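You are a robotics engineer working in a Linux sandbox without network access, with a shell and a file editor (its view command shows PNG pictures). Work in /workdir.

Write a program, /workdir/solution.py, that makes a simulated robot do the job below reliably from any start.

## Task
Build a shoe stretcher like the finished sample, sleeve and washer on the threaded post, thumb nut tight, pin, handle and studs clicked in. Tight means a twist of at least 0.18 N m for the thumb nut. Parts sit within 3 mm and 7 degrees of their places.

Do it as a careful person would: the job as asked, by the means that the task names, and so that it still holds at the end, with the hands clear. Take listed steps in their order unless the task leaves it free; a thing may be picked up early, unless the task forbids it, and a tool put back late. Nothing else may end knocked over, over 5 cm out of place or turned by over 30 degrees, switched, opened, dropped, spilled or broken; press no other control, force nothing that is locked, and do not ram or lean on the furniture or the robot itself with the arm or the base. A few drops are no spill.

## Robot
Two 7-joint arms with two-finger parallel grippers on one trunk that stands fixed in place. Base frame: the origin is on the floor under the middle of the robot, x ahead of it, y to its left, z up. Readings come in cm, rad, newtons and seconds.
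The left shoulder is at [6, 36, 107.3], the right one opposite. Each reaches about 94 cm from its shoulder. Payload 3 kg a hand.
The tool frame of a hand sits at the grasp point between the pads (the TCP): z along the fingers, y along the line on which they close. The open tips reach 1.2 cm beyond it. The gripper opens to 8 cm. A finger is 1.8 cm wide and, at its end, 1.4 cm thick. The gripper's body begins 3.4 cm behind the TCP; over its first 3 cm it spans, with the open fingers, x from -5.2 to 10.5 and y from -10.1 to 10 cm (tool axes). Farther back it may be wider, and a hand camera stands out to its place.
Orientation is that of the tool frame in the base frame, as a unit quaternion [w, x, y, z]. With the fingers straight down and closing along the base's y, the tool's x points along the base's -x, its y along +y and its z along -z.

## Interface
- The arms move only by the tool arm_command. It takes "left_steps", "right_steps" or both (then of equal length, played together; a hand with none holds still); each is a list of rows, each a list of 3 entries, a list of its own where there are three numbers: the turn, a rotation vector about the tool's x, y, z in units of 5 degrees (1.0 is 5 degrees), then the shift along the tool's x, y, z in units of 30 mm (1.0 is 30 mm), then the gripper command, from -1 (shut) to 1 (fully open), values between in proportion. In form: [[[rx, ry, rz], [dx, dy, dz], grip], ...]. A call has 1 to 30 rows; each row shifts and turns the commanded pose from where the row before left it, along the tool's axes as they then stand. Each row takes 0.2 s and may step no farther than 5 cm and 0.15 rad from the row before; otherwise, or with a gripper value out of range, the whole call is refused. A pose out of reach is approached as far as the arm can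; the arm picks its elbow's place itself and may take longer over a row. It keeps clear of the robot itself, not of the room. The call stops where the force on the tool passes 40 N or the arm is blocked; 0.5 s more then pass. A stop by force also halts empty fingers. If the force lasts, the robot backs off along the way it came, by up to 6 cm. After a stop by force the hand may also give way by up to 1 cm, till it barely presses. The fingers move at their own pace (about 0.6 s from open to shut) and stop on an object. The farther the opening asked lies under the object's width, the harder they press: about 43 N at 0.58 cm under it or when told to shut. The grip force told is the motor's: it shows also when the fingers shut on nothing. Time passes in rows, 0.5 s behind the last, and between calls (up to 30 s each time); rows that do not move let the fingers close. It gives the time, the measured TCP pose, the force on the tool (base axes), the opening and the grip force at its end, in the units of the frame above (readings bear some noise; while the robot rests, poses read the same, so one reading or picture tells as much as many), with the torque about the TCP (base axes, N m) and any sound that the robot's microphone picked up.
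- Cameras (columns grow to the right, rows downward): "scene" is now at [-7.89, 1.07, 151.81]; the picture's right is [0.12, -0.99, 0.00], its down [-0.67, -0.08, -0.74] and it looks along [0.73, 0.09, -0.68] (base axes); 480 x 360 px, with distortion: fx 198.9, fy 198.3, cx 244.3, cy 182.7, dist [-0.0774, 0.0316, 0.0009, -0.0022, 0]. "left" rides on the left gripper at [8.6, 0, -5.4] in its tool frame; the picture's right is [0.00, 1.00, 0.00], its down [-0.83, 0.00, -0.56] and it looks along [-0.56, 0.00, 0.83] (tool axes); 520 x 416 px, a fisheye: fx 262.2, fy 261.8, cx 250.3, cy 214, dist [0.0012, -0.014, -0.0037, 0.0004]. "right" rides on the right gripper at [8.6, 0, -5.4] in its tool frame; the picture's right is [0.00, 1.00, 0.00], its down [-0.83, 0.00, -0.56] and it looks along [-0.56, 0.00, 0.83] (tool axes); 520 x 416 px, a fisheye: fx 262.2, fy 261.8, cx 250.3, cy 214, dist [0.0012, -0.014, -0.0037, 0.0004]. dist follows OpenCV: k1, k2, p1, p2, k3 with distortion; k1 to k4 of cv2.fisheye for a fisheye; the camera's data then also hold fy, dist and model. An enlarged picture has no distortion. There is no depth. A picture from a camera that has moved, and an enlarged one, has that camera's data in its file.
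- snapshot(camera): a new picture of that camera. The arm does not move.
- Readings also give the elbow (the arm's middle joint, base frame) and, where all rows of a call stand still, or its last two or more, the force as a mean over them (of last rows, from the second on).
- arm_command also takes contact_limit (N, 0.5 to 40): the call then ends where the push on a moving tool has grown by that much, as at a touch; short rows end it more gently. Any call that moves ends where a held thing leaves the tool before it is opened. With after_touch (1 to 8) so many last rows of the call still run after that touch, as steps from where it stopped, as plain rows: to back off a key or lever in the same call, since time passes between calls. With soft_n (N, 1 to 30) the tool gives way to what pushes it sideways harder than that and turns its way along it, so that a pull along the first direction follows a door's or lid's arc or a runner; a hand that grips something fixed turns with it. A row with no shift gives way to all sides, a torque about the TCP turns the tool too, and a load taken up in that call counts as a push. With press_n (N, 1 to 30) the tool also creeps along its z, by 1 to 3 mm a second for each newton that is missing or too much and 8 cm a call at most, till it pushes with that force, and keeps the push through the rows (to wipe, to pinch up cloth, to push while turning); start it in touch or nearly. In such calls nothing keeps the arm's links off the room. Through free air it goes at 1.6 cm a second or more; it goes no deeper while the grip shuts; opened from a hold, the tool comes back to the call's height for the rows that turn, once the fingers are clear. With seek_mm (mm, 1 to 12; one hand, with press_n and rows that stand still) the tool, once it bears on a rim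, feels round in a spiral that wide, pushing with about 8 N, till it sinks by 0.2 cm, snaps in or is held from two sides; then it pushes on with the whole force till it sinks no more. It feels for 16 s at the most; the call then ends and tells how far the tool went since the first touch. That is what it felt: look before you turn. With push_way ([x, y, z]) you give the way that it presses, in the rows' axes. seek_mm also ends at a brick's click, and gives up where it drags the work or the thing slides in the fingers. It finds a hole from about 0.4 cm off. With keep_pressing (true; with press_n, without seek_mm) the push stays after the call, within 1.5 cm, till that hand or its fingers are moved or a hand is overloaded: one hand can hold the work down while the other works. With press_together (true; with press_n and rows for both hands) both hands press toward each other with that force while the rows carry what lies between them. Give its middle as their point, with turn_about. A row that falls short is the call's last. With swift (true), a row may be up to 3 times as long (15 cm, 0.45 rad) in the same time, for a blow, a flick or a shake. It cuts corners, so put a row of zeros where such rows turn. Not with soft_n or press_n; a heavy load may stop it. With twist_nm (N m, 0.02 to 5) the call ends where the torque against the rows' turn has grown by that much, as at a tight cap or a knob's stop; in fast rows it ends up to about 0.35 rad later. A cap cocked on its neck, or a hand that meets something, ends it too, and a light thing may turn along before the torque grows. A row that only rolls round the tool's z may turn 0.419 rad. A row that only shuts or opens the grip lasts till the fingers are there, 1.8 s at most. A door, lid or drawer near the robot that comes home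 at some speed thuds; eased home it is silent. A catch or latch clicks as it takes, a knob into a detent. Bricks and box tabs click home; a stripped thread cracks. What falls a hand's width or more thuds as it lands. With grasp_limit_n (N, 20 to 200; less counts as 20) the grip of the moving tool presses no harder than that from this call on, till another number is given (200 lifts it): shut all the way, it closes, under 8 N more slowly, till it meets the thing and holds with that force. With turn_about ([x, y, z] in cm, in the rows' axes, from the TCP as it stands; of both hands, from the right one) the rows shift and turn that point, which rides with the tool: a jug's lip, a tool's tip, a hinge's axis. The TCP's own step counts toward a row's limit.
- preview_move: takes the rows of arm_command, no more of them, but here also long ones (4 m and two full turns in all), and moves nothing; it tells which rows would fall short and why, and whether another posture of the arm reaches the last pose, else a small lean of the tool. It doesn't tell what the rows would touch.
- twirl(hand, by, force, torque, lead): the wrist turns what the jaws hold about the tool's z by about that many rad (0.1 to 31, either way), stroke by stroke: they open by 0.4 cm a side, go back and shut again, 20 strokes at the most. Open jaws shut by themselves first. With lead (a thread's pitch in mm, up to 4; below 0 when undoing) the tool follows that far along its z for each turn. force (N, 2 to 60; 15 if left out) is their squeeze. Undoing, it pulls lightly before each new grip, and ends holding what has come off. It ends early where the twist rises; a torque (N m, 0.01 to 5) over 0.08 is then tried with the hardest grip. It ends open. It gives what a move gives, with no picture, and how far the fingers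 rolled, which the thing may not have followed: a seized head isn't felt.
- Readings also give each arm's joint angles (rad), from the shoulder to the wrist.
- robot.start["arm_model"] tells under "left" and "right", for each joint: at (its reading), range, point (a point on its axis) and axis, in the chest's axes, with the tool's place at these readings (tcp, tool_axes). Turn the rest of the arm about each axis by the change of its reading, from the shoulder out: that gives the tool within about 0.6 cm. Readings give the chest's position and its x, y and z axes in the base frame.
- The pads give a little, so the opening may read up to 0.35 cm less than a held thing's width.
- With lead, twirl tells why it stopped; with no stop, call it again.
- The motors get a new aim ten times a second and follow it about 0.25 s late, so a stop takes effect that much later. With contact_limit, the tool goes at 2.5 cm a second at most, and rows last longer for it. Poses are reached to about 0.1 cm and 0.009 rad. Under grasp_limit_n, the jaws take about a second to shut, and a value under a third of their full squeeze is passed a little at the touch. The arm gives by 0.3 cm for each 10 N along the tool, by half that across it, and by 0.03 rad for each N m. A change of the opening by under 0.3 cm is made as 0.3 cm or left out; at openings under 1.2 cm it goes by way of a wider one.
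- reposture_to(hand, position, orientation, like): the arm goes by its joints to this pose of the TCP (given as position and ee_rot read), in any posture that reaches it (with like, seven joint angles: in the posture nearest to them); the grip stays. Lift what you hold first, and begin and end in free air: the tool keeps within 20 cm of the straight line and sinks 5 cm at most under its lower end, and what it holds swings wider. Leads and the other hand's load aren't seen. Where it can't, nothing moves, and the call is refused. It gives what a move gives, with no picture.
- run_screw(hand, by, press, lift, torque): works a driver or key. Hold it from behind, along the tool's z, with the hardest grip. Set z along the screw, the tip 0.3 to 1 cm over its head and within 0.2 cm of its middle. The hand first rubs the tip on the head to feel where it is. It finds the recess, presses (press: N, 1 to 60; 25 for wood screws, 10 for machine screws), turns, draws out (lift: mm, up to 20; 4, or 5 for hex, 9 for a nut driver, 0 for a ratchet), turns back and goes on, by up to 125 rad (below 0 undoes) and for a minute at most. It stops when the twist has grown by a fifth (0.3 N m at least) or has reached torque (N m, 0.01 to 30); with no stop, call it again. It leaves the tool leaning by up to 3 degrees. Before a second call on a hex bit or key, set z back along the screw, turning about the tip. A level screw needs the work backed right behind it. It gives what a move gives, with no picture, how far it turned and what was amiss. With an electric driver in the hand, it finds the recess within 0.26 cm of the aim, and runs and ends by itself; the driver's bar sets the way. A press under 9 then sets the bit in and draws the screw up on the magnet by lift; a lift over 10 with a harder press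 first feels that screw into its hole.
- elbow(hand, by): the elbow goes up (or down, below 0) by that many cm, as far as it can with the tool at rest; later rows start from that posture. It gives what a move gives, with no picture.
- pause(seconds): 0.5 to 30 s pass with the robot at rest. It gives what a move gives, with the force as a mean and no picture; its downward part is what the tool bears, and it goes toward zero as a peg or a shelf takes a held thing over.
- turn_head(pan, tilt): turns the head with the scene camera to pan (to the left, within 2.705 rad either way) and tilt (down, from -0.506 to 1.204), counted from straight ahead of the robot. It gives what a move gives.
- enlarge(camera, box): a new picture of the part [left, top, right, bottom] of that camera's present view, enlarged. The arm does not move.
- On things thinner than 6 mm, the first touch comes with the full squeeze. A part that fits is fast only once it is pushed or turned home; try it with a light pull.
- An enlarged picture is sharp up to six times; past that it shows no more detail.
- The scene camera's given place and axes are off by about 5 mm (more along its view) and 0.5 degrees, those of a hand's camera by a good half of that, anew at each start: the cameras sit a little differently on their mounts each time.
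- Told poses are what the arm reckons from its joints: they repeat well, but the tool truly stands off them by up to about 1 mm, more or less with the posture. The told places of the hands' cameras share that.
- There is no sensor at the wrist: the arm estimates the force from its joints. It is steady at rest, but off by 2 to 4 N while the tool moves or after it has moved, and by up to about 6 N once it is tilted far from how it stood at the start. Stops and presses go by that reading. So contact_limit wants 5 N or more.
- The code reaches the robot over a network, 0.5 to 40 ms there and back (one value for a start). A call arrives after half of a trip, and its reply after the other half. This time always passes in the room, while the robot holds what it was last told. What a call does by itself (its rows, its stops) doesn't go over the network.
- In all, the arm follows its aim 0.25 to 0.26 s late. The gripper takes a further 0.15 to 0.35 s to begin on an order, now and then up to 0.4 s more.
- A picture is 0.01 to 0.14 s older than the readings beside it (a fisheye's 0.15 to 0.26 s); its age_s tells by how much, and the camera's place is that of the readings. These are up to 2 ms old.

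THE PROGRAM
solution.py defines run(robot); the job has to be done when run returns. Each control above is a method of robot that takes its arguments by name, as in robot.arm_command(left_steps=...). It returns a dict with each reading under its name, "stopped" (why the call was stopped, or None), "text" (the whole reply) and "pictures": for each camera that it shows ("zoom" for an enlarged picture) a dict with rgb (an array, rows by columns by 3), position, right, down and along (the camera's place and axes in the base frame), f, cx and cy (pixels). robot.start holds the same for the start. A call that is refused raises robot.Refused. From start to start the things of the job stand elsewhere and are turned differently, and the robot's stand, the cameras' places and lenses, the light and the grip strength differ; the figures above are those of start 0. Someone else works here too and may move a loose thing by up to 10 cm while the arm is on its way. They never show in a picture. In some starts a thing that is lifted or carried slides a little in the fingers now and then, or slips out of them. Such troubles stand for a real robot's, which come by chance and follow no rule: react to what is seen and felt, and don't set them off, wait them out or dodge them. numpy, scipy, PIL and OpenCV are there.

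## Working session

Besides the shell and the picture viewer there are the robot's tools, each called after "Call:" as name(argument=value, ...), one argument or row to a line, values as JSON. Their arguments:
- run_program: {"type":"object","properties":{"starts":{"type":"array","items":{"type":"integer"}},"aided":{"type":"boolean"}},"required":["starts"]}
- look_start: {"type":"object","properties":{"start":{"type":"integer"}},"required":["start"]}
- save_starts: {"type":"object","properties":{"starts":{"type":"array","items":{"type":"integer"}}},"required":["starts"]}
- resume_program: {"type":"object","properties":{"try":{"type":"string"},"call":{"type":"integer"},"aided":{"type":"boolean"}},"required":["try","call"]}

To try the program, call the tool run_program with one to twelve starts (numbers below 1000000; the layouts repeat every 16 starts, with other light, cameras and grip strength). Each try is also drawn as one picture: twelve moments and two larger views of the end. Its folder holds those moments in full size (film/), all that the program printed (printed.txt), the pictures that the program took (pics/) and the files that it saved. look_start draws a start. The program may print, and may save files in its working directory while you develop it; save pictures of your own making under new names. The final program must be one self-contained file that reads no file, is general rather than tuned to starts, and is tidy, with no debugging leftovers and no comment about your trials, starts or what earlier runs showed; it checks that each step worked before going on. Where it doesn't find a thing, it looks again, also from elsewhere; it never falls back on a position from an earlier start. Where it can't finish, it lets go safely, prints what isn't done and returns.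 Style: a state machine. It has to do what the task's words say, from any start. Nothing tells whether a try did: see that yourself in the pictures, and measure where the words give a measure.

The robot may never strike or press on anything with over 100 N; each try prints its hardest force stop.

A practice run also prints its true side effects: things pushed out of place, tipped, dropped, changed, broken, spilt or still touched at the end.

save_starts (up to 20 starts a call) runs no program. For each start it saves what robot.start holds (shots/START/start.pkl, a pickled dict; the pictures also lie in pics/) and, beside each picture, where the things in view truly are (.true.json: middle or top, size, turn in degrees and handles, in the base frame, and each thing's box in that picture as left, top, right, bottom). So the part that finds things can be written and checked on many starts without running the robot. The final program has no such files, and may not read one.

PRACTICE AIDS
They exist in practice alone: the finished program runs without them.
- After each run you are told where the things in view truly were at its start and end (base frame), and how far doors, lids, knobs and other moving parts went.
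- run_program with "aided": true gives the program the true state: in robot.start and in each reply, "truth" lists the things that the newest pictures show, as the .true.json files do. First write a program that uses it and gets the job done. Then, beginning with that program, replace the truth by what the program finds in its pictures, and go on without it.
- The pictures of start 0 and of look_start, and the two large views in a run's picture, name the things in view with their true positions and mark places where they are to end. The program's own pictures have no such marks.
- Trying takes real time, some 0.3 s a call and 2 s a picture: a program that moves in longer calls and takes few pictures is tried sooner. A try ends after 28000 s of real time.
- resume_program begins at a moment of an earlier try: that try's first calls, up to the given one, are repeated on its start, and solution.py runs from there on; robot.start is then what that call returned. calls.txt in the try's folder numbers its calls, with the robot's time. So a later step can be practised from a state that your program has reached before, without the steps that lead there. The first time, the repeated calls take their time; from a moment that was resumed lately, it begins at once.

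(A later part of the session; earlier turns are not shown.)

```bash
cd /workdir && cat src/35_chain.py src/38_clearance.py src/40_arm.py src/50_bench.py
```

```text
# ---------------------------------------------------------------- kinematics


class Chain:
    """The joints of one arm. Every method takes many postures or poses at once."""

    EASY = np.array([0.0, 0.2, 0.0, 2.0, 0.0, 1.2, -0.8])
    STIFFNESS = np.array([0.5, 0.2, 1.0, 0.2, 0.4, 0.6, 0.05])

    def __init__(self, model, chest):
        self.rest = np.array(model["at"])
        self.low, self.high = np.array(model["range"]).T
        self.low[[3, 5]] = 0.5, 0.1  # the elbow and the wrist lose their way when stretched
        self.points = apply(chest, model["point"])
        self.axes = unit(np.array(model["axis"]) @ chest[:3, :3].T)
        self.tool = chest @ pose(model["tcp"], np.transpose(model["tool_axes"]))
        self.shoulder = self.points[0]

    def forward(self, postures):
        """The tool's poses, and the points and axes of the joints."""
        T, points, axes = np.tile(np.eye(4), (len(postures), 1, 1)), [], []
        for point, axis, angles in zip(self.points, self.axes, (postures - self.rest).T):
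            points.append(T[:, :3, :3] @ point + T[:, :3, 3])
            axes.append(T[:, :3, :3] @ axis)
            K = np.zeros((4, 4))
            K[:3, :3], K[:3, 3] = np.cross(np.eye(3), axis), np.cross(point, axis)
            angles = angles[:, None, None]
            T = T @ (np.eye(4) + np.sin(angles) * K + (1 - np.cos(angles)) * (K @ K))
        return T @ self.tool, np.stack(points, 1), np.stack(axes, 1)

    def seeds(self, targets):
        """Elbow-up postures that point the arm at the targets, with the hand rolled to suit."""
        wrists = targets[:, :3, 3] - 21 * targets[:, :3, 2] - self.shoulder
        bearing = np.arctan2(wrists[:, 1], wrists[:, 0])
        heading = np.arctan2(-targets[:, 1, 0] - targets[:, 0, 1], targets[:, 1, 1] - targets[:, 0, 0])
        postures = np.tile(self.EASY, (len(targets), 1))
        postures[:, 0] = bearing * self.axes[0, 2]
        postures[:, 6] = 0
        roll = self.forward(postures[:1])[2][0, 6, 2]
        middle = (self.low[6] + self.high[6]) / 2
        postures[:, 6] = middle + wrap((heading - bearing) * np.sign(roll) - middle)
        return postures

    def solve(self, targets, postures=None):
        """Postures for the targets, and the angle that each leaves to the nearest
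        joint limit; it is below zero where the target is out of reach."""
        targets = np.asarray(targets)
        postures = self.seeds(targets) if postures is None else np.array(postures)
        for pull in np.repeat((0.5, 0.0), (12, 4)):
            tools, points, axes = self.forward(postures)
            spin = Rotation.from_matrix(targets[:, :3, :3] @ tools[:, :3, :3].transpose(0, 2, 1))
            miss = np.hstack([(targets - tools)[:, :3, 3] / 30, spin.as_rotvec()])
            Jt = np.concatenate([np.cross(axes, tools[:, None, :3, 3] - points) / 30, axes], 2)
            J = Jt.transpose(0, 2, 1)
            inside = np.clip(postures, self.low + 0.4, self.high - 0.4)
            wish = pull * (self.STIFFNESS * (self.EASY - postures) + 3 * (inside - postures))
            change = wish + (Jt @ np.linalg.solve(J @ Jt + 1e-3 * np.eye(6),
                                                  miss[..., None] - J @ wish[..., None]))[..., 0]
            change *= 0.5 / np.maximum(np.abs(change).max(1, keepdims=True), 0.5)
            postures = np.clip(postures + change, self.low, self.high)
        ease = np.minimum(postures - self.low, self.high - postures).min(1)
        return postures, np.where(np.linalg.norm(miss, axis=1) < 0.01, ease, -1.0)



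# ---------------------------------------------------------------- clearance


def skin(xs, ys, zs, spacing=1.1):
    """Points all over the faces of a box."""
    points = box(*(np.linspace(*span, int(np.ceil(np.ptp(span) / spacing)) + 1)
                   for span in (xs, ys, zs)))
    return points[~in_box(points, points.min(0), points.max(0))]


# In the tool's axes: the gripper's body, its plug, the camera, the wrist.
HAND_POINTS = np.vstack([
    skin((-2.1, 2.1), (-10, 10), (-10, -3.7)), skin((-5.2, -3), (-1.6, 1.6), (-10, -4.5)),
    skin((3.2, 9.8), (-2.5, 2.5), (-10, -5.15)), skin((10.7, 11.6), (-2.5, 2.5), (-10, -7.5)),
    lathe([(6.9, -11.6), (6.9, -13.8)] + [(4.7, z) for z in range(-27, -14, 3)], sides=32)])


def finger_points(openings, room=0.0):
    """Points on both fingers for each of the openings, with some room round them."""
    pad = skin((-0.88 - room, 0.88 + room), (0, 1.45 + room), (-0.55, 1.18), 0.45)
    shank = skin((-1.05 - room, 1.05 + room), (0.8, 1.55 + room), (-3.4, -0.55), 0.55)
    shank[:, 1] += np.interp(shank[:, 2], (-2, -0.55), (1.25, 0))
    finger = np.vstack([pad, shank]) + np.multiply.outer(openings, Y / 2)[:, None]
    return np.hstack([finger, finger * (1, -1, 1)])


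def touches(points, bodies, margin):
    """Which of the points lie within the margin of one of the bodies."""
    result = np.zeros(len(points), bool)
    for shape, T in bodies:
        result |= shape.probe(apply(inverse(T), points), margin) >= 0
    return result


def clashes(clouds, bodies, margin):
    """Which of the clouds of points come within the margin of the table or of a body."""
    low, high = clouds.min(1) - margin, clouds.max(1) + margin
    result = low[:, 2] < TABLE
    for shape, T in bodies:
        corners = apply(T, shape.corners)
        near = np.flatnonzero(~result & (low < corners.max(0)).all(1) & (high > corners.min(0)).all(1))
        rows, columns = np.nonzero(clouds[near, :, 2] < corners[:, 2].max() + margin)
        result[near[rows[touches(clouds[near[rows], columns], [(shape, T)], margin)]]] = True
    return result


def fingers_clash(tools, openings, bodies, room=0.0, margin=0.0):
    """Where the fingers have no room; their tips may just rest on something."""
    return clashes(spread(tools, finger_points(openings, room)) + Z * 0.08, bodies, margin)


# ---------------------------------------------------------------- arms

CAMERA_MOUNT = pose((8.62, 0, -5.4), [[0, -0.82652, -0.5629], [1, 0, 0], [0, -0.5629, 0.82652]])
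WIDEST = 8.0
TOUCH = 8.0
CLEAR = TABLE + 6.8

FINGER = Shape([(box((-0.97, 0.97), (-0.1, 1.5), (-0.6, 1.25)), BLACK),
                (np.vstack([box((-1, 1), (0.75, 1.6), (-0.45,)),
                            box((-1.2, 1.2), (1.1, 2.8), (-3.4, -2.0))]), BLACK)])
PALM = Shape([(box((-2.1, 2.1), (-10, 10), (-9, -3.3)), BLACK)])
FINGER_EDGES = np.array([
    [(0.869, 1.428, 1.071), (0.866, 1.443, -0.45)], [(0.868, 0.946, 1.031), (0.886, 0.941, -0.542)],
    [(0.886, 0.941, -0.542), (0.891, 0.1, -0.511)], [(0.871, 1.523, -0.469), (0.941, 1.95, -1.209)],
    [(0.89, 0.803, -0.555), (-0.902, 0.8, -0.558)], [(-0.902, 0.8, -0.558), (-1.008, 1.535, -1.842)],
    [(-0.902, 0.8, -0.558), (-0.81, 0.04, -0.533)], [(0.723, 0.908, 1.138), (0.662, 0.061, 1.167)]])


class Setback(Exception):
    """A step did not go as expected."""


@dataclass
class Hold:
    """A thing in the fingers: its bodies, its pose in the tool's axes, the fingers' gap."""

    group: list
    pose: np.ndarray
    gap: float


class Arm:
    """One arm with its gripper and camera. It keeps the robot's latest readings."""

    def __init__(self, robot, side, readings):
        self.robot, self.side, self.readings = robot, side, readings
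        self.chain = Chain(readings["arm_model"][side],
                           pose(readings["chest position"], np.transpose(readings["chest axes"])))
        self.parking = pose((36, 60 if side == "left" else -60, 104)) @ DOWN
        self.mount, self.calibrated = CAMERA_MOUNT, False
        self.opening, self.hold, self.heard, self.still = WIDEST, None, "", True

    @property
    def pose(self):
        w, x, y, z = self.readings[self.side + "_ee_rot"]
        return pose(self.readings[self.side + "_position"],
                    Rotation.from_quat([x, y, z, w]).as_matrix())

    @property
    def gap(self):
        return self.readings[self.side + "_finger_gap"]

    @property
    def joints(self):
        return np.array(self.readings[self.side + "_joint angles"])

    @property
    def force(self):
        return np.array(self.readings[self.side + "_wrist_force"])

    @property
    def torque(self):
        return np.array(self.readings[self.side + "_wrist_torque"])

    def call(self, control, **arguments):
        """Runs a control; tells why it stopped short, or None."""
        try:
            reply = getattr(self.robot, control)(**arguments)
        except self.robot.Refused as refusal:
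            raise Setback(f"the robot refused a move: {refusal}") from refusal
        self.readings.update(reply)
        self.still = control == "pause"
        self.heard += "".join(line for line in reply["text"].splitlines() if line.startswith("heard"))
        if self.hold and self.gap < 0.5 * self.hold.gap:
            self.hold = None
            raise Setback("the part left the fingers")
        return reply["stopped"]

    def rows(self, targets, step, spin):
        """Rows that lead through the target poses in straight lines."""
        rows, here = [], self.pose
        grip = float(np.clip(2 * self.opening / WIDEST - 1, -1, 1))
        for target in targets:
            distance, angle = apart(here, target)
            count = int(np.ceil(max(distance / step, angle / spin, 0.5)))
            for left in range(count, 0, -1):
                there = blend(here, target, 1 / left)
                change = inverse(here) @ there
                rows.append([(np.degrees(rotvec(change)) / 5).tolist(),
                             (change[:3, 3] / 3).tolist(), grip])
                here = there
        return rows

    def move(self, *targets, step=2.0, spin=0.14, **options):
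        """Goes through the poses; tells why it stopped short, or None."""
        rows = self.rows(targets, step, spin)
        for first in range(0, len(rows), 30):
            steps = {self.side + "_steps": rows[first:first + 30]}
            if stopped := self.call("arm_command", **steps, **options):
                return stopped
        return None

    def feel(self, target, step=0.15, limit=TOUCH):
        """Goes gently toward a pose; tells whether a touch ended the way."""
        return bool(self.move(target, step=step, contact_limit=limit))

    def settle(self, target, tolerance=0.04):
        """Corrects the pose till it is reached closely."""
        for _ in range(4):
            distance, angle = apart(self.pose, target)
            if (distance < tolerance and angle < 0.01) or self.feel(target, 0.4):
                return

    def bear_down(self, force, *targets, **options):
        """Presses straight down while it goes through the poses."""
        return self.move(*targets, press_n=force, push_way=(-self.pose[2, :3]).tolist(), **options)

    def let_up(self):
        """Takes a press back, by as much as the arm has given."""
        self.move(raised(self.pose, 0.03 * max(self.force[2], 0.0)), step=0.3)

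    def grip(self, opening):
        """Sets the fingers; a stop by force halts them, so they are then told again."""
        self.opening = min(opening, WIDEST)
        if self.move(self.pose):
            self.move(self.pose)

    def tip_points(self):
        """Points on the fingers and on what they hold, in the tool's axes."""
        load = placed(self.hold.pose, self.hold.group) if self.hold else []
        return np.vstack([*finger_points([max(self.gap, self.opening)])]
                         + [apply(T, shape.points[::4]) for shape, T in load])

    def lifted(self, T, level):
        """The pose, raised till all of the hand and its load is above a level."""
        lowest = apply(T, np.vstack([self.tip_points(), HAND_POINTS]))[:, 2].min()
        return raised(T, max(level - lowest, 0.0))

    def route(self, goal, posture, bodies):
        """A low, free path to above the goal, with the hand turning as the joints allow."""
        start = self.pose
        count = max(apart(start, goal)[0] / 1.5, np.abs(posture - self.joints).max() / 0.07, 2)
        shares = np.linspace(0, 1, 2 * int(count / 2) + 1)[:, None]
        line = self.chain.forward(self.joints + shares * (posture - self.joints))[0]
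        line[:, :3, 3] = start[:3, 3] + shares * (goal - start)[:3, 3]
        line[[0, -1]] = start, goal
        tips = self.tip_points()
        lowest = spread(line, np.vstack([tips, HAND_POINTS]))[..., 2].min(1)
        for bow, level in itertools.product((0, 6, 12, 20), (1.5, 3.5, 5.0, 6.8, 9.0, 12.0)):
            path = line.copy()
            path[:, 0, 3] -= bow * np.sin(np.pi * shares[:, 0])
            path[:, 2, 3] += np.maximum(TABLE + level - lowest, 0)
            if not (clashes(spread(path[1:-1], tips), bodies, 0.9).any()
                    or clashes(spread(path[1:-1], HAND_POINTS), bodies, 0.9).any()):
                return path[::2]
        raise Setback("there is no free way for the hand")

    def travel(self, goal, bodies):
        """Rises, crosses over the bodies and comes down to a pose in free air."""
        (posture,), (ease,) = self.chain.solve([goal])
        if ease < 0:
            raise Setback("the place is out of reach")
        path = self.route(goal, posture, bodies)
        if apart(self.pose, path[0])[0] > 0.3:
            self.move(path[0])
        stopped = self.move(*path[1:], step=4.5, spin=0.149)
        if not stopped and apart(self.pose, path[-1])[1] > 0.1:
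            self.move(self.lifted(self.pose, CLEAR + 8))
            high = self.lifted(goal, CLEAR + 8)
            x, y, z, w = Rotation.from_matrix(high[:3, :3]).as_quat().tolist()
            self.call("reposture_to", hand=self.side, position=high[:3, 3].tolist(),
                      orientation=[w, x, y, z], like=posture.tolist())
        for _ in range(2):
            if not stopped and apart(self.pose, goal)[0] > 0.25:
                low = self.lifted(goal, CLEAR - 0.5)[2, 3] > goal[2, 3]
                stopped = self.feel(goal, 0.5, 2 * TOUCH) if low else self.move(goal)
        if stopped or apart(self.pose, goal)[0] > 0.6:
            raise Setback(f"the {self.side} hand did not get where it should")

    def hand_bodies(self, T):
        """What of the hand may be in its camera's way."""
        return [(PALM, T)] + [(FINGER, T @ turn(Z * a) @ pose(Y * self.gap / 2)) for a in (0, np.pi)]

    def aim(self, picture, T):
        """Tells a picture where the tool is, and with it the camera, the hand and its load."""
        picture.tool, picture.camera, picture.hand = T, T @ self.mount, self.hand_bodies(T)
        picture.load = placed(T @ self.hold.pose, self.hold.group) if self.hold else []
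        return picture

    def picture(self, control, **arguments):
        """Takes a picture; it is older than the readings, so the arm has to be at rest."""
        if not self.still:
            self.call("pause", seconds=0.5)
        pictures = getattr(self.robot, control)(camera=self.side, **arguments)["pictures"]
        picture = Picture(pictures["zoom" if control == "enlarge" else self.side])
        return self.aim(picture, pose(self.pose[:3, 3], (picture.camera @ inverse(CAMERA_MOUNT))[:3, :3]))

    def snapshot(self):
        return self.picture("snapshot")

    def lens(self):
        return self.snapshot()

    def zoom(self, points, margin=12):
        """An enlarged picture that holds the points."""
        size = self.lens.size - 1
        pixels = np.clip(self.aim(self.lens, self.pose).project(points), (50, 0), size - (70, 0))
        side = np.clip(np.ptp(pixels, axis=0).max() + 2 * margin, 80, 300)
        corner = np.clip((pixels.min(0) + pixels.max(0) - side) / 2, 0, size - side)
        return self.picture("enlarge", box=[int(v) for v in (*corner, *(corner + side))])

    def calibrate(self):
        """Finds how the camera sits on its mount from its view of the fingers."""
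        sights = []
        for opening, groups in ((1.6, ([-1, 1],)), (WIDEST, ([-1], [1]))):
            self.grip(opening)
            for sides in groups:
                lines = np.vstack([(FINGER_EDGES + Y * self.gap / 2) * (1, s, 1) for s in sides])
                picture = self.zoom(apply(self.pose, lines.reshape(-1, 3)), margin=22)
                picture.camera = CAMERA_MOUNT
                fingers = Shape([], [(line, unit(X - Z), BLACK) for line in lines])
                sights.append((picture, [(fingers, SAME)], []))
        fit = Fit(sights, SAME, CAMERA_MOUNT[:3, 3], freedom(0.25, 0.2))
        if fit.support > 0.65:
            self.mount, self.calibrated = inverse(fit.pose) @ CAMERA_MOUNT, True
        note("calibrate", self.side, round(fit.support, 2), self.mount[:3, 3])  #DEV


# ---------------------------------------------------------------- the bench


class Bench:
    """Where things are, as last seen."""

    def __init__(self):
        self.lying = {}      # poses in the base frame
        self.fitted = {}     # poses in the frame's axes
        self.extent = None   # the corners of an area that is known to be table

    def place_of(self, name):
        if name in self.fitted:
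            return self.lying["frame"] @ self.fitted[name]
        return self.lying[name]

    def group(self, name):
        """A thing with all that goes along with it, in its own axes."""
        along = self.fitted.items() if name == "frame" else ()
        return [(KINDS[name].shape, SAME)] + [(KINDS[part].shape, T) for part, T in along]

    def look_of(self, name):
        """The kind that a thing now looks like."""
        if name == "frame":
            return stage(next((part for part in PARTS if part not in self.fitted), None))
        if name == "peg block":
            return stocked_block(*(part for part in ("washer", "pin", "right stud", "left stud")
                                   if part not in self.fitted))
        return KINDS[name]

    def bodies(self, *but):
        """Shapes and poses of everything but the named things."""
        names = [name for name in self.lying if name not in but]
        if "frame" in names:
            names += [name for name in self.fitted if name not in but]
        bodies = [(KINDS[name].shape, self.place_of(name)) for name in names]
        if "sample" in names and "backdrop" not in but:
            bodies.append((BACKDROP, self.lying["sample"]))
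        return bodies

    def vacant(self, points):
        """Which points lie in front of the sample's line and in no known thing."""
        free = ~touches(points, self.bodies(), 0.1)
        if "sample" in self.lying:
            free &= apply(inverse(self.lying["sample"]), points)[:, 0] < -0.8
        return free

    def fit(self, name, T):
        self.lying.pop(name, None)
        self.fitted[name] = T

    def unfit(self, name, T):
        self.fitted.pop(name, None)
        self.lying[name] = T

    def measure_extent(self):
        """The table reaches at least as far as the things on it, in the sample's axes."""
        bodies = placed(inverse(self.lying["sample"]), self.bodies("backdrop"))
        corners = np.vstack([apply(T, shape.corners)[:, :2] for shape, T in bodies])
        self.extent = corners.min(0), np.array([0.0, corners[:, 1].max()])

    def record(self, name, seen, expected):
        """Notes a pose; a thing that rests just as expected keeps that height and tilt."""
        level = pose((*seen[:2, 3], expected[2, 3]),
                     (turn(Z * yaw_of(seen @ inverse(expected))) @ expected)[:3, :3])
        rise, tilt = apart(level, seen)
        self.lying[name] = level if rise < 0.4 and tilt < 0.04 else seen


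def shown(picture, points, others):
    """The share of the points that a picture shows."""
    inside = picture.holds(picture.project(points))
    return (inside & ~hidden(points, picture.camera[:3, 3], picture.hand + picture.load + others)).mean()


class Search:
    """Looks for things on the table from where the hands' cameras are now."""

    ORDER = ("sample", "peg block", "frame", "right toe", "left toe", "heel", "bridge",
             "rest block", "right stud", "left stud", "handle", "nut", "sleeve", "pin", "washer")

    def __init__(self, bench, arms):
        self.bench, self.arms = bench, arms
        self.wholes = [arm.snapshot() for arm in arms]
        self.zooms = []

    def overview(self):
        return Overview(self.wholes)

    def pictures_of(self, points):
        """Enlarged pictures of the points from the cameras that see them well."""
        worth = [shown(whole, points, self.bench.bodies()) * whole.scale(points.mean(0))
                 for whole in self.wholes]
        for arm, whole, value in zip(self.arms, self.wholes, worth):
            if value > max(0.85 * max(worth), 0.5):
                inside = points[whole.holds(whole.project(points))]
                size = max(np.ptp(points, axis=0).max(), 4)
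                taken = [zoom for owner, zoom in self.zooms
                         if owner is arm and zoom.holds(zoom.project(inside)).mean() > 0.97
                         and zoom.scale(points[0]) * size > 90]
                if not taken:
                    taken = [arm.zoom(inside)]
                    self.zooms.append((arm, taken[0]))
                yield taken[0]

    def examine(self, name, guess):
        """Fits a thing near a guess; gives its pose and how surely it is there."""
        kind, look, others = KINDS[name], self.bench.look_of(name).shape, self.bench.bodies()
        sights = [(picture, [(look, SAME)], picture.hand + picture.load + others)
                  for picture in self.pictures_of(apply(guess, look.points[::7]))]
        fit = Fit(sights, guess, apply(guess, kind.shape.middle), kind.resting_leeway(guess, 0.4, 0.05))
        upper = apply(fit.pose, kind.shape.points[kind.shape.points[:, 2] >= 0])
        possible = touches(upper, others, -0.3).mean() < 0.05
        return fit.pose, possible * fit.support * min(1.0, 0.5 + 1.5 * fit.seen)

    def guesses(self, name, last):
        """Where a thing may be: where it last was, where it is kept, where its colours show."""
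        if last is not None:
            yield 1.0, last
        for holder, T in HOMES.get(name, ()):
            if holder in self.bench.lying:
                home = self.bench.lying[holder] @ T
                top = apply(home, [Z * (KINDS[name].shape.high[2] - 0.2)])
                if home[2, 3] > TABLE - 0.5 and not touches(top, self.bench.bodies(holder), 0).any():
                    yield 1.0, home
        yield from self.overview.candidates(self.bench.look_of(name), self.bench, 8)

    def find(self, name, bar, last=None):
        """Puts a thing on the bench if it is seen more surely than the bar."""
        best, allowance = None, 0.08 * (KINDS[name].shape.radius > 10)
        for rating, guess in self.guesses(name, last):
            if 0.75 + 0.25 * rating > bar:
                seen, merit = self.examine(name, guess)
                certainty = 0.75 * merit + 0.25 * rating + allowance
                if certainty > bar:
                    best, bar = (seen, guess), certainty
                    if rating == 1.0 and bar > 0.8:
                        break
        if best is not None:
            note("  found", name, "%.2f" % bar, best[0][:3, 3], round(np.degrees(yaw_of(best[0]))))  #DEV
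            self.bench.record(name, *best)
        return best is not None

    def renew(self):
        """Looks for everything anew, the plainest first; names what is missing."""
        bench = self.bench
        last, bench.lying = bench.lying, {}
        names = [name for name in self.ORDER if name not in bench.fitted]
        for bar, name in itertools.product((0.76, 0.68), names):
            if name not in bench.lying:
                self.find(name, bar, last.get(name))
        missing = [name for name in names if name not in bench.lying]
        bench.lying.update({name: last[name] for name in missing if name in last})
        return missing
```

```bash
cd /workdir && cat src/60_planner.py
```

```text
# ---------------------------------------------------------------- planning

# One thing taken and put: to a pose on the table, or with no goal to its seat.
Move = namedtuple("Move", "name arm grasp origin goal")

ROOMY, TIGHT = 1.4, 0.45   # how much wider than a thing the fingers may open
EXTRA_MOVE = 6.0


def strain(arm, tools):
    """How hard it is for an arm to reach each of the poses; endless where it cannot."""
    postures, ease = arm.chain.solve(tools)
    wrists = tools[:, :3, 3] - 21 * tools[:, :3, 2]
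    other_hand = arm.parking[:2, 3] * (1, -1)
    room = np.minimum(np.linalg.norm(tools[:, :2, 3] - other_hand, axis=1),
                      np.linalg.norm(wrists[:, :2] - other_hand, axis=1))
    cost = 8 * np.maximum(0.3 - ease, 0) + 0.1 * np.abs(postures[:, 6] + 0.4)
    cost += 0.03 * np.maximum(65 - room, 0)
    return np.where((ease > 0.04) & (room > 28), cost, np.inf)


def can_press(kind, tools, seats):
    """Whether a part that is held so at these seats can be clicked in with the same grip."""
    true = np.abs(wrap(np.arctan2(seats[..., 1, 0], seats[..., 0, 0]), 2 * np.pi / kind.turns)) < 0.01
    return true & (tools[..., 2, 2] < -0.68) & (kind.fastening == "click")


def track(name, site):
    """Points on a thing all along the last of its way to its place."""
    kind = KINDS[name]
    poses = [SAME] if name == "frame" else [
        kind.before_seat(distance) for distance in np.linspace(0, kind.entry + 1.0, 4)]
    return spread(site @ np.array(poses), kind.shape.points[::4]).reshape(-1, 3)


class Planner:
    """Chooses arms, grasps and places. Costs are arrays over arm, grasp and place."""

    def __init__(self, bench, arms):
        self.bench, self.arms = bench, arms
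        self.site = None     # where the frame is still to be moved
        self.refused = []    # sites at which the work got stuck

    @staticmethod
    def costs(arms, kind, holds, places, bodies, margin=0.0):
        """What it costs to have a hand in each grasp on a thing at each of the places."""
        size = len(holds), len(places)
        tools = (places @ np.array([hold.tool for hold in holds])[:, None]).reshape(-1, 4, 4)
        widths = np.repeat([hold.width for hold in holds], len(places))
        fits = [not touches(apply(hold.tool, HAND_POINTS), [(kind.shape, SAME)], 0.3).any()
                for hold in holds]
        free = np.flatnonzero(np.repeat(fits, len(places))
                              & (np.abs(tools[:, 2, 1]) < 0.3) & (tools[:, 2, 2] < -0.2))
        free = free[~fingers_clash(tools[free], widths[free] + TIGHT, bodies, margin=margin)]
        free = free[~clashes(spread(tools[free], HAND_POINTS), bodies, 0.7 + 3 * margin)]
        result = np.full((len(arms), len(tools)), np.inf)
        if len(free):
            cramped = fingers_clash(tools[free], widths[free] + ROOMY, bodies, room=0.2)
            camera_height = unit(CAMERA_MOUNT[:3, 3]) @ tools[free, 2, :3].T
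            cost = cramped + np.arccos(np.minimum(-tools[free, 2, 2], 1))
            cost += 4 * np.maximum(0.5 - camera_height, 0)
            result[:, free] = [cost + strain(arm, tools[free]) for arm in arms]
        return result.reshape(len(arms), *size)

    def pick_costs(self, name, bodies=None):
        kind = KINDS[name]
        costs = self.costs(self.arms, kind, kind.grasps, self.bench.place_of(name) @ kind.alike,
                           bodies or self.bench.bodies(name))
        idle = [apart(arm.pose, arm.parking)[0] < 3 for arm in self.arms]
        return costs + np.add.outer(0.4 * np.array(idle), [hold.cost for hold in kind.grasps])[..., None]

    def seat_costs(self, name, site, others, arms=None, holds=None, margin=0.0):
        """The poses in the frame's axes in which a part may be put on, and their costs."""
        kind, arms, holds = KINDS[name], arms or self.arms, holds or KINDS[name].grasps
        turns = AROUND if kind.fastening else kind.alike
        bodies = others + placed(site, assembly(name))

        def costs_at(distance):
            return self.costs(arms, kind, holds, site @ kind.before_seat(distance) @ turns, bodies, margin)

        costs = costs_at(0.0)
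        seats = pose(kind.seat) @ turns
        if touches(track(name, site), others, 0.4 + 3 * margin).any():
            costs += np.inf
        elif kind.way[2]:
            costs = np.minimum(costs, costs_at(kind.loose) + 0.5)
        else:
            costs = np.maximum(costs, costs_at(kind.entry + 1.0))
        if kind.fastening == "click":
            costs += 3.0 * ~can_press(kind, seats @ np.array([hold.tool for hold in holds])[:, None], seats)
        return seats, costs

    def nut_arms(self, site):
        """The arm on the toe's side, which turns the nut, and the one that holds the rail."""
        return self.arms if site[1, 1] > 0 else self.arms[::-1]

    def rail_costs(self, site, others):
        return self.costs(self.nut_arms(site)[1:], KINDS["frame"], RAIL_HOLDS, site[None],
                          others + [(TURNING_ROOM, site)]).ravel()

    def tightening_cost(self, site, others):
        nut = PARTS["nut"]
        turning = self.costs(self.nut_arms(site)[:1], nut, nut.grasps[:1],
                             site @ pose(nut.seat) @ AROUND[6:], others)
        return turning.max() + self.rail_costs(site, others).min()

    def tightening(self):
        """The move that takes the nut on its post, with the hand's camera over the toe."""
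        nut, site = PARTS["nut"], self.bench.lying["frame"]
        if not np.isfinite(self.tightening_cost(site, self.bench.bodies("frame"))):
            return None
        origin = nearest(self.bench.place_of("nut") @ nut.alike, site @ AROUND[8])
        return Move("nut", self.nut_arms(site)[0], nut.grasps[0], origin, None)

    def seat_for(self, name, arm):
        """The best of the poses in which the part that an arm holds may be put on."""
        hold = Grasp(inverse(arm.hold.pose), arm.gap, 0.0, False)
        for margin in (0.0, -0.12):
            seats, costs = self.seat_costs(name, self.bench.lying["frame"],
                                           self.bench.bodies(name, "frame"), [arm], [hold], margin)
            if np.isfinite(costs.min()):
                return seats[costs.argmin()]
        raise Setback(f"the {name} cannot be put on as it is held")

    def goal_costs(self, name, site, others):
        if name == "frame":
            return self.costs(self.arms, KINDS[name], KINDS[name].grasps, site[None], others)
        return self.seat_costs(name, site, others)[1]

    def in_the_way(self, name, site):
        """The loose parts that lie where a thing has to go."""
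        points, later = track(name, site), list(KINDS)[list(KINDS).index(name) + 1:]
        return [other for other in later if other in self.bench.lying
                and touches(points, [(KINDS[other].shape, self.bench.lying[other])], 0.8).any()]

    def spots(self, step):
        """Points all over the known part of the table."""
        (x0, y0), (x1, y1) = self.bench.extent
        return apply(self.bench.lying["sample"], box(np.arange(x0, x1, step), np.arange(y0, y1, 2), [0]))

    def on_table(self, clouds):
        local = apply(inverse(self.bench.lying["sample"]), clouds)[..., :2]
        return in_box(local, *self.bench.extent).all(-1)

    def overreach(self, points):
        """How far the points lie beyond the easy reach of both arms."""
        return sum(np.maximum(np.linalg.norm((points - arm.chain.shoulder)[..., :2], axis=-1) - 74, 0)
                   for arm in self.arms)

    def other_sites(self, count):
        """Promising poses for the frame, with room for the whole stretcher."""
        bench, here = self.bench, self.bench.lying["frame"]
        yaws = yaw_of(bench.lying["sample"]) + np.radians([0, 8, -8, 180])
        sites = np.array([flat(*point, yaw) for point in self.spots(1.0) for yaw in yaws])
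        sites = sites[self.on_table(spread(sites, box((-4, 4), (-19, 7), [0])))]
        zones = spread(sites, WORK_ZONE)
        free = ~clashes(zones, bench.bodies("frame", *PARTS), 0.6)
        sites, zones = sites[free], zones[free]
        rough = (0.5 * self.overreach(sites[:, :3, 3]) + 0.1 * self.overreach(zones.mean(1))
                 + 0.05 * np.linalg.norm((sites - here)[:, :3, 3], axis=1)
                 + 2.0 * np.linalg.norm((sites - here)[:, :3, 0], axis=1))
        for name in PARTS.keys() & bench.lying.keys():
            rough += 2.0 * clashes(zones, [(PARTS[name].shape, bench.lying[name])], 0.6)
        for site in self.refused:
            rough += 20 * (np.linalg.norm((sites - site)[:, :3, 3], axis=1) < 3)
        sites = sites[np.argsort(rough)]
        return distinct(sites, np.hstack([sites[:, :2, 3] * (2, 1), 8 * sites[:, :2, 0]]), 5.0, count)

    def choose_site(self):
        """Leaves the frame where it is, unless the job is much easier with it elsewhere."""
        bench, here = self.bench, self.bench.lying["frame"]
        fixed = bench.bodies("frame", *PARTS)
        picks = {name: self.pick_costs(name).min(2) for name in ("frame", *PARTS) if name in bench.lying}

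        def effort(site, enough):
            total = 0.0 if "heel" in bench.fitted else min(self.tightening_cost(site, fixed), 300)
            blockers = set()
            for name in list(picks)[site is here:]:
                put = self.goal_costs(name, site, fixed).min(2)
                relay = picks[name].min() + put.min() + EXTRA_MOVE * (1 if KINDS[name].landings else 50)
                total += min((picks[name] + put).min(), relay, put.min() + 50, 300)
                blockers.update(self.in_the_way(name, site))
                if total > enough:
                    break
            return total + EXTRA_MOVE * len(blockers)

        self.site, least = None, effort(here, np.inf)
        note("site here %.1f" % least)  #DEV
        if least > 2 * EXTRA_MOVE + 2.0 * len(picks):
            for site in self.other_sites(10):
                extra = 2 * EXTRA_MOVE + 2 * apart(here, site)[1]
                total = extra + effort(site, least - extra)
                note("site", site[:2, 3], round(np.degrees(yaw_of(site))), "%.1f" % total)  #DEV
                if total < least:
                    self.site, least = site, total

    def frame_goal(self):
        return self.bench.lying["frame"] if self.site is None else self.site

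    def move_for(self, name, picks, puts, goal):
        """The cheapest move, from the costs of picking and those of putting by arm and grasp."""
        total = picks + puts[..., None]
        arm, hold, alike = np.unravel_index(total.argmin(), total.shape)
        if not np.isfinite(total.min()):
            return None
        kind = KINDS[name]
        return Move(name, self.arms[arm], kind.grasps[hold],
                    self.bench.place_of(name) @ kind.alike[alike], goal)

    def regrip(self, name):
        """The move that takes a part where it sits on the frame, to turn it true and bring it home."""
        kind, bench = KINDS[name], self.bench
        seats, puts = self.seat_costs(name, bench.lying["frame"], bench.bodies("frame"))
        costs = self.pick_costs(name)
        for k, start in enumerate(bench.fitted[name] @ kind.alike):
            end = nearest(pose(kind.seat) @ kind.alike, start)
            passed = [apart(start, T)[1] + apart(T, end)[1] < apart(start, end)[1] + 0.3 for T in seats]
            costs[..., k] += puts[..., passed].max(2)
        return self.move_for(name, costs, np.zeros(puts.shape[:2]), None)

    def free_places(self, name, resting, bodies):
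        """For a few handy spots on the table, the ways in which a resting part has room there."""
        kind, spots = KINDS[name], self.spots(2.0)
        turns = (AROUND[:12 // kind.turns if abs(resting[2, 2]) > 0.99 else 12]
                 @ pose(-apply(resting, kind.shape.middle) * (1, 1, 0)))
        moves = np.array([pose(spot) @ turns for spot in spots])
        footprint = apply(resting, kind.shape.points) * (1, 1, 0) + Z * 1.1
        outlines = spread(moves.reshape(-1, 4, 4), distinct(footprint, footprint, 0.8, 60))
        free = (self.on_table(outlines) & ~clashes(outlines, bodies, 1.0)).reshape(moves.shape[:2])
        rank = (self.overreach(spots) - 2 * free.mean(1)
                + 0.2 * np.linalg.norm(spots - self.bench.place_of(name)[:3, 3], axis=1)
                + 0.1 * np.linalg.norm(spots - self.frame_goal()[:3, 3], axis=1)
                + 2 * clashes(spots[:, None] + lathe([(2.2, 1.1), (3.5, 1.1)]), bodies, 0.8))
        order = np.argsort(np.where(free.any(1), rank, np.inf))[:free.any(1).sum()]
        return [moves[k][free[k]] for k in distinct(order, spots[order], 5.0, 8)]

    def aside(self, name, later, keep_clear=()):
        """The move that lays a part down elsewhere, given what it costs to put it on later."""
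        kind, others, picks = KINDS[name], self.bench.bodies(name), self.pick_costs(name)
        later = later + [hold.cost for hold in kind.grasps]
        bodies = [*others, *keep_clear, (WORK_ROOM, self.frame_goal())]

        def totals(places, known):
            """Adds to the known costs by arm and grasp those at the places."""
            useful = np.flatnonzero(np.isfinite(known).any(0))
            result = np.full((*known.shape, len(places), kind.turns), np.inf)
            result[:, useful] = self.costs(
                self.arms, kind, [kind.grasps[k] for k in useful],
                (places[:, None] @ kind.alike).reshape(-1, 4, 4), others).reshape(result[:, useful].shape)
            return result + known[..., None, None]

        least, best = np.inf, None
        for let_go, resting in kind.landings if np.isfinite(picks.min() + later.min()) else ():
            for moves in self.free_places(name, resting, bodies):
                way = np.linalg.norm((moves - self.bench.place_of(name))[:, :3, 3], axis=1)
                onward = totals(moves @ resting, later).min((0, 1, 3)) + 0.04 * way
                total = totals(moves @ let_go, picks.min(2)) + onward[:, None]
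                if total.min() < least:
                    arm, hold, k, j = np.unravel_index(total.argmin(), total.shape)
                    least, best = total.min(), Move(
                        name, self.arms[arm], kind.grasps[hold],
                        self.bench.place_of(name) @ kind.alike[picks[arm, hold].argmin()],
                        tuple(moves[k] @ T @ kind.alike[j] for T in (let_go, resting)))
        return best

    def drag(self, name):
        """The move that slides a part under the fingertips to where it can be gripped."""
        kind, place, others = KINDS[name], self.bench.lying[name], self.bench.bodies(name)
        points = apply(place, kind.shape.points[::2])
        x, y, top = points[points[:, 2] > points[:, 2].max() - 0.15].mean(0)
        presses = grasps(0.0, (x, y), top, range(0, 360, 15), (0, -28, 35), place)
        points[:, 2] = np.maximum(points[:, 2], TABLE) + 0.1
        shifts = np.array([pose(shift) for shift in lathe([(2, 0), (3.5, 0), (5.5, 0)], sides=16)])
        swept = np.hstack([points + share * shifts[:, None, :3, 3] for share in np.linspace(0.25, 1.1, 5)])
        shifts = shifts[~clashes(swept, others, -0.05) & self.on_table(spread(shifts, points))]
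        ends = np.array([place, *(shifts @ place)])
        total = self.costs(self.arms, kind, presses, ends, others)
        total += total[..., :1] + 0.2 * np.linalg.norm((ends - place)[:, :3, 3], axis=1)
        total += [self.costs(self.arms, kind, kind.grasps, T @ kind.alike, others).min() for T in ends]
        arm, press, end = np.unravel_index(total.argmin(), total.shape)
        return Move(name, self.arms[arm], presses[press], place, (ends[end],) * 2) if end else None

    def clear_away(self, name, keep_clear=()):
        """The move that gets a loose part out of the way."""
        later = self.goal_costs(name, self.frame_goal(), self.bench.bodies("frame", *PARTS)).min(2)
        return self.aside(name, np.minimum(later, 1.5 * EXTRA_MOVE), keep_clear)

    def own_move(self, name):
        """The move that brings a thing where it belongs, or to where one more move can."""
        if name in self.bench.fitted:
            return self.tightening() if name == "nut" else self.regrip(name)
        site = self.frame_goal()
        puts = self.goal_costs(name, site, self.bench.bodies(name, "frame")).min(2)
        if name == "frame":
            return self.move_for(name, self.pick_costs(name), puts, (site, site))
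        return self.move_for(name, self.pick_costs(name), puts, None) or self.aside(name, puts)

    def make_room(self, name, plan):
        """The move that takes away a loose part which alone spoils a plan for a thing."""
        bench = self.bench
        ends = [bench.place_of(name), self.frame_goal() @ pose(KINDS[name].seat or (0, 0, 0))]
        gaps = {other: min(apart(T, bench.lying[other])[0] for T in ends) for other in PARTS
                if other != name and other in bench.lying and PARTS[other].spare}
        for other in sorted(gaps, key=gaps.get)[:4]:
            place = bench.lying.pop(other)
            helps = plan(name)
            bench.lying[other] = place
            if helps and (move := self.clear_away(other, [(HAND_ROOM, T) for T in ends])):
                return move
        return None

    def stranded(self, name):
        """Whether the growing stretcher will shut a loose part in."""
        bodies = self.bench.bodies("frame", *PARTS) + placed(self.frame_goal(), assembly(name))
        return not np.isfinite(self.pick_costs(name, bodies).min())

    def options(self, part):
        """Moves that may help to put a part on, the best first; None for those that fail."""
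        bench, name = self.bench, part if self.site is None else "frame"
        for other in PARTS:
            if other in bench.lying and PARTS[other].spare and self.stranded(other):
                yield self.clear_away(other)
        for other in self.in_the_way(name, self.frame_goal()):
            yield self.clear_away(other) or self.make_room(other, self.clear_away) or self.drag(other)
            return
        yield self.own_move(name) or self.make_room(name, self.own_move)
        if name in PARTS and name in bench.lying:
            yield self.drag(name)

    def next_move(self, part):
        """The move that best helps to put a part on, or None."""
        for _ in range(3):
            if move := next(filter(None, self.options(part)), None):
                return move
            self.refused.append(self.frame_goal())
            self.choose_site()
        if part in self.bench.lying:
            return self.clear_away(part, [(PARTS[part].shape, self.bench.lying[part])])
        return None
```

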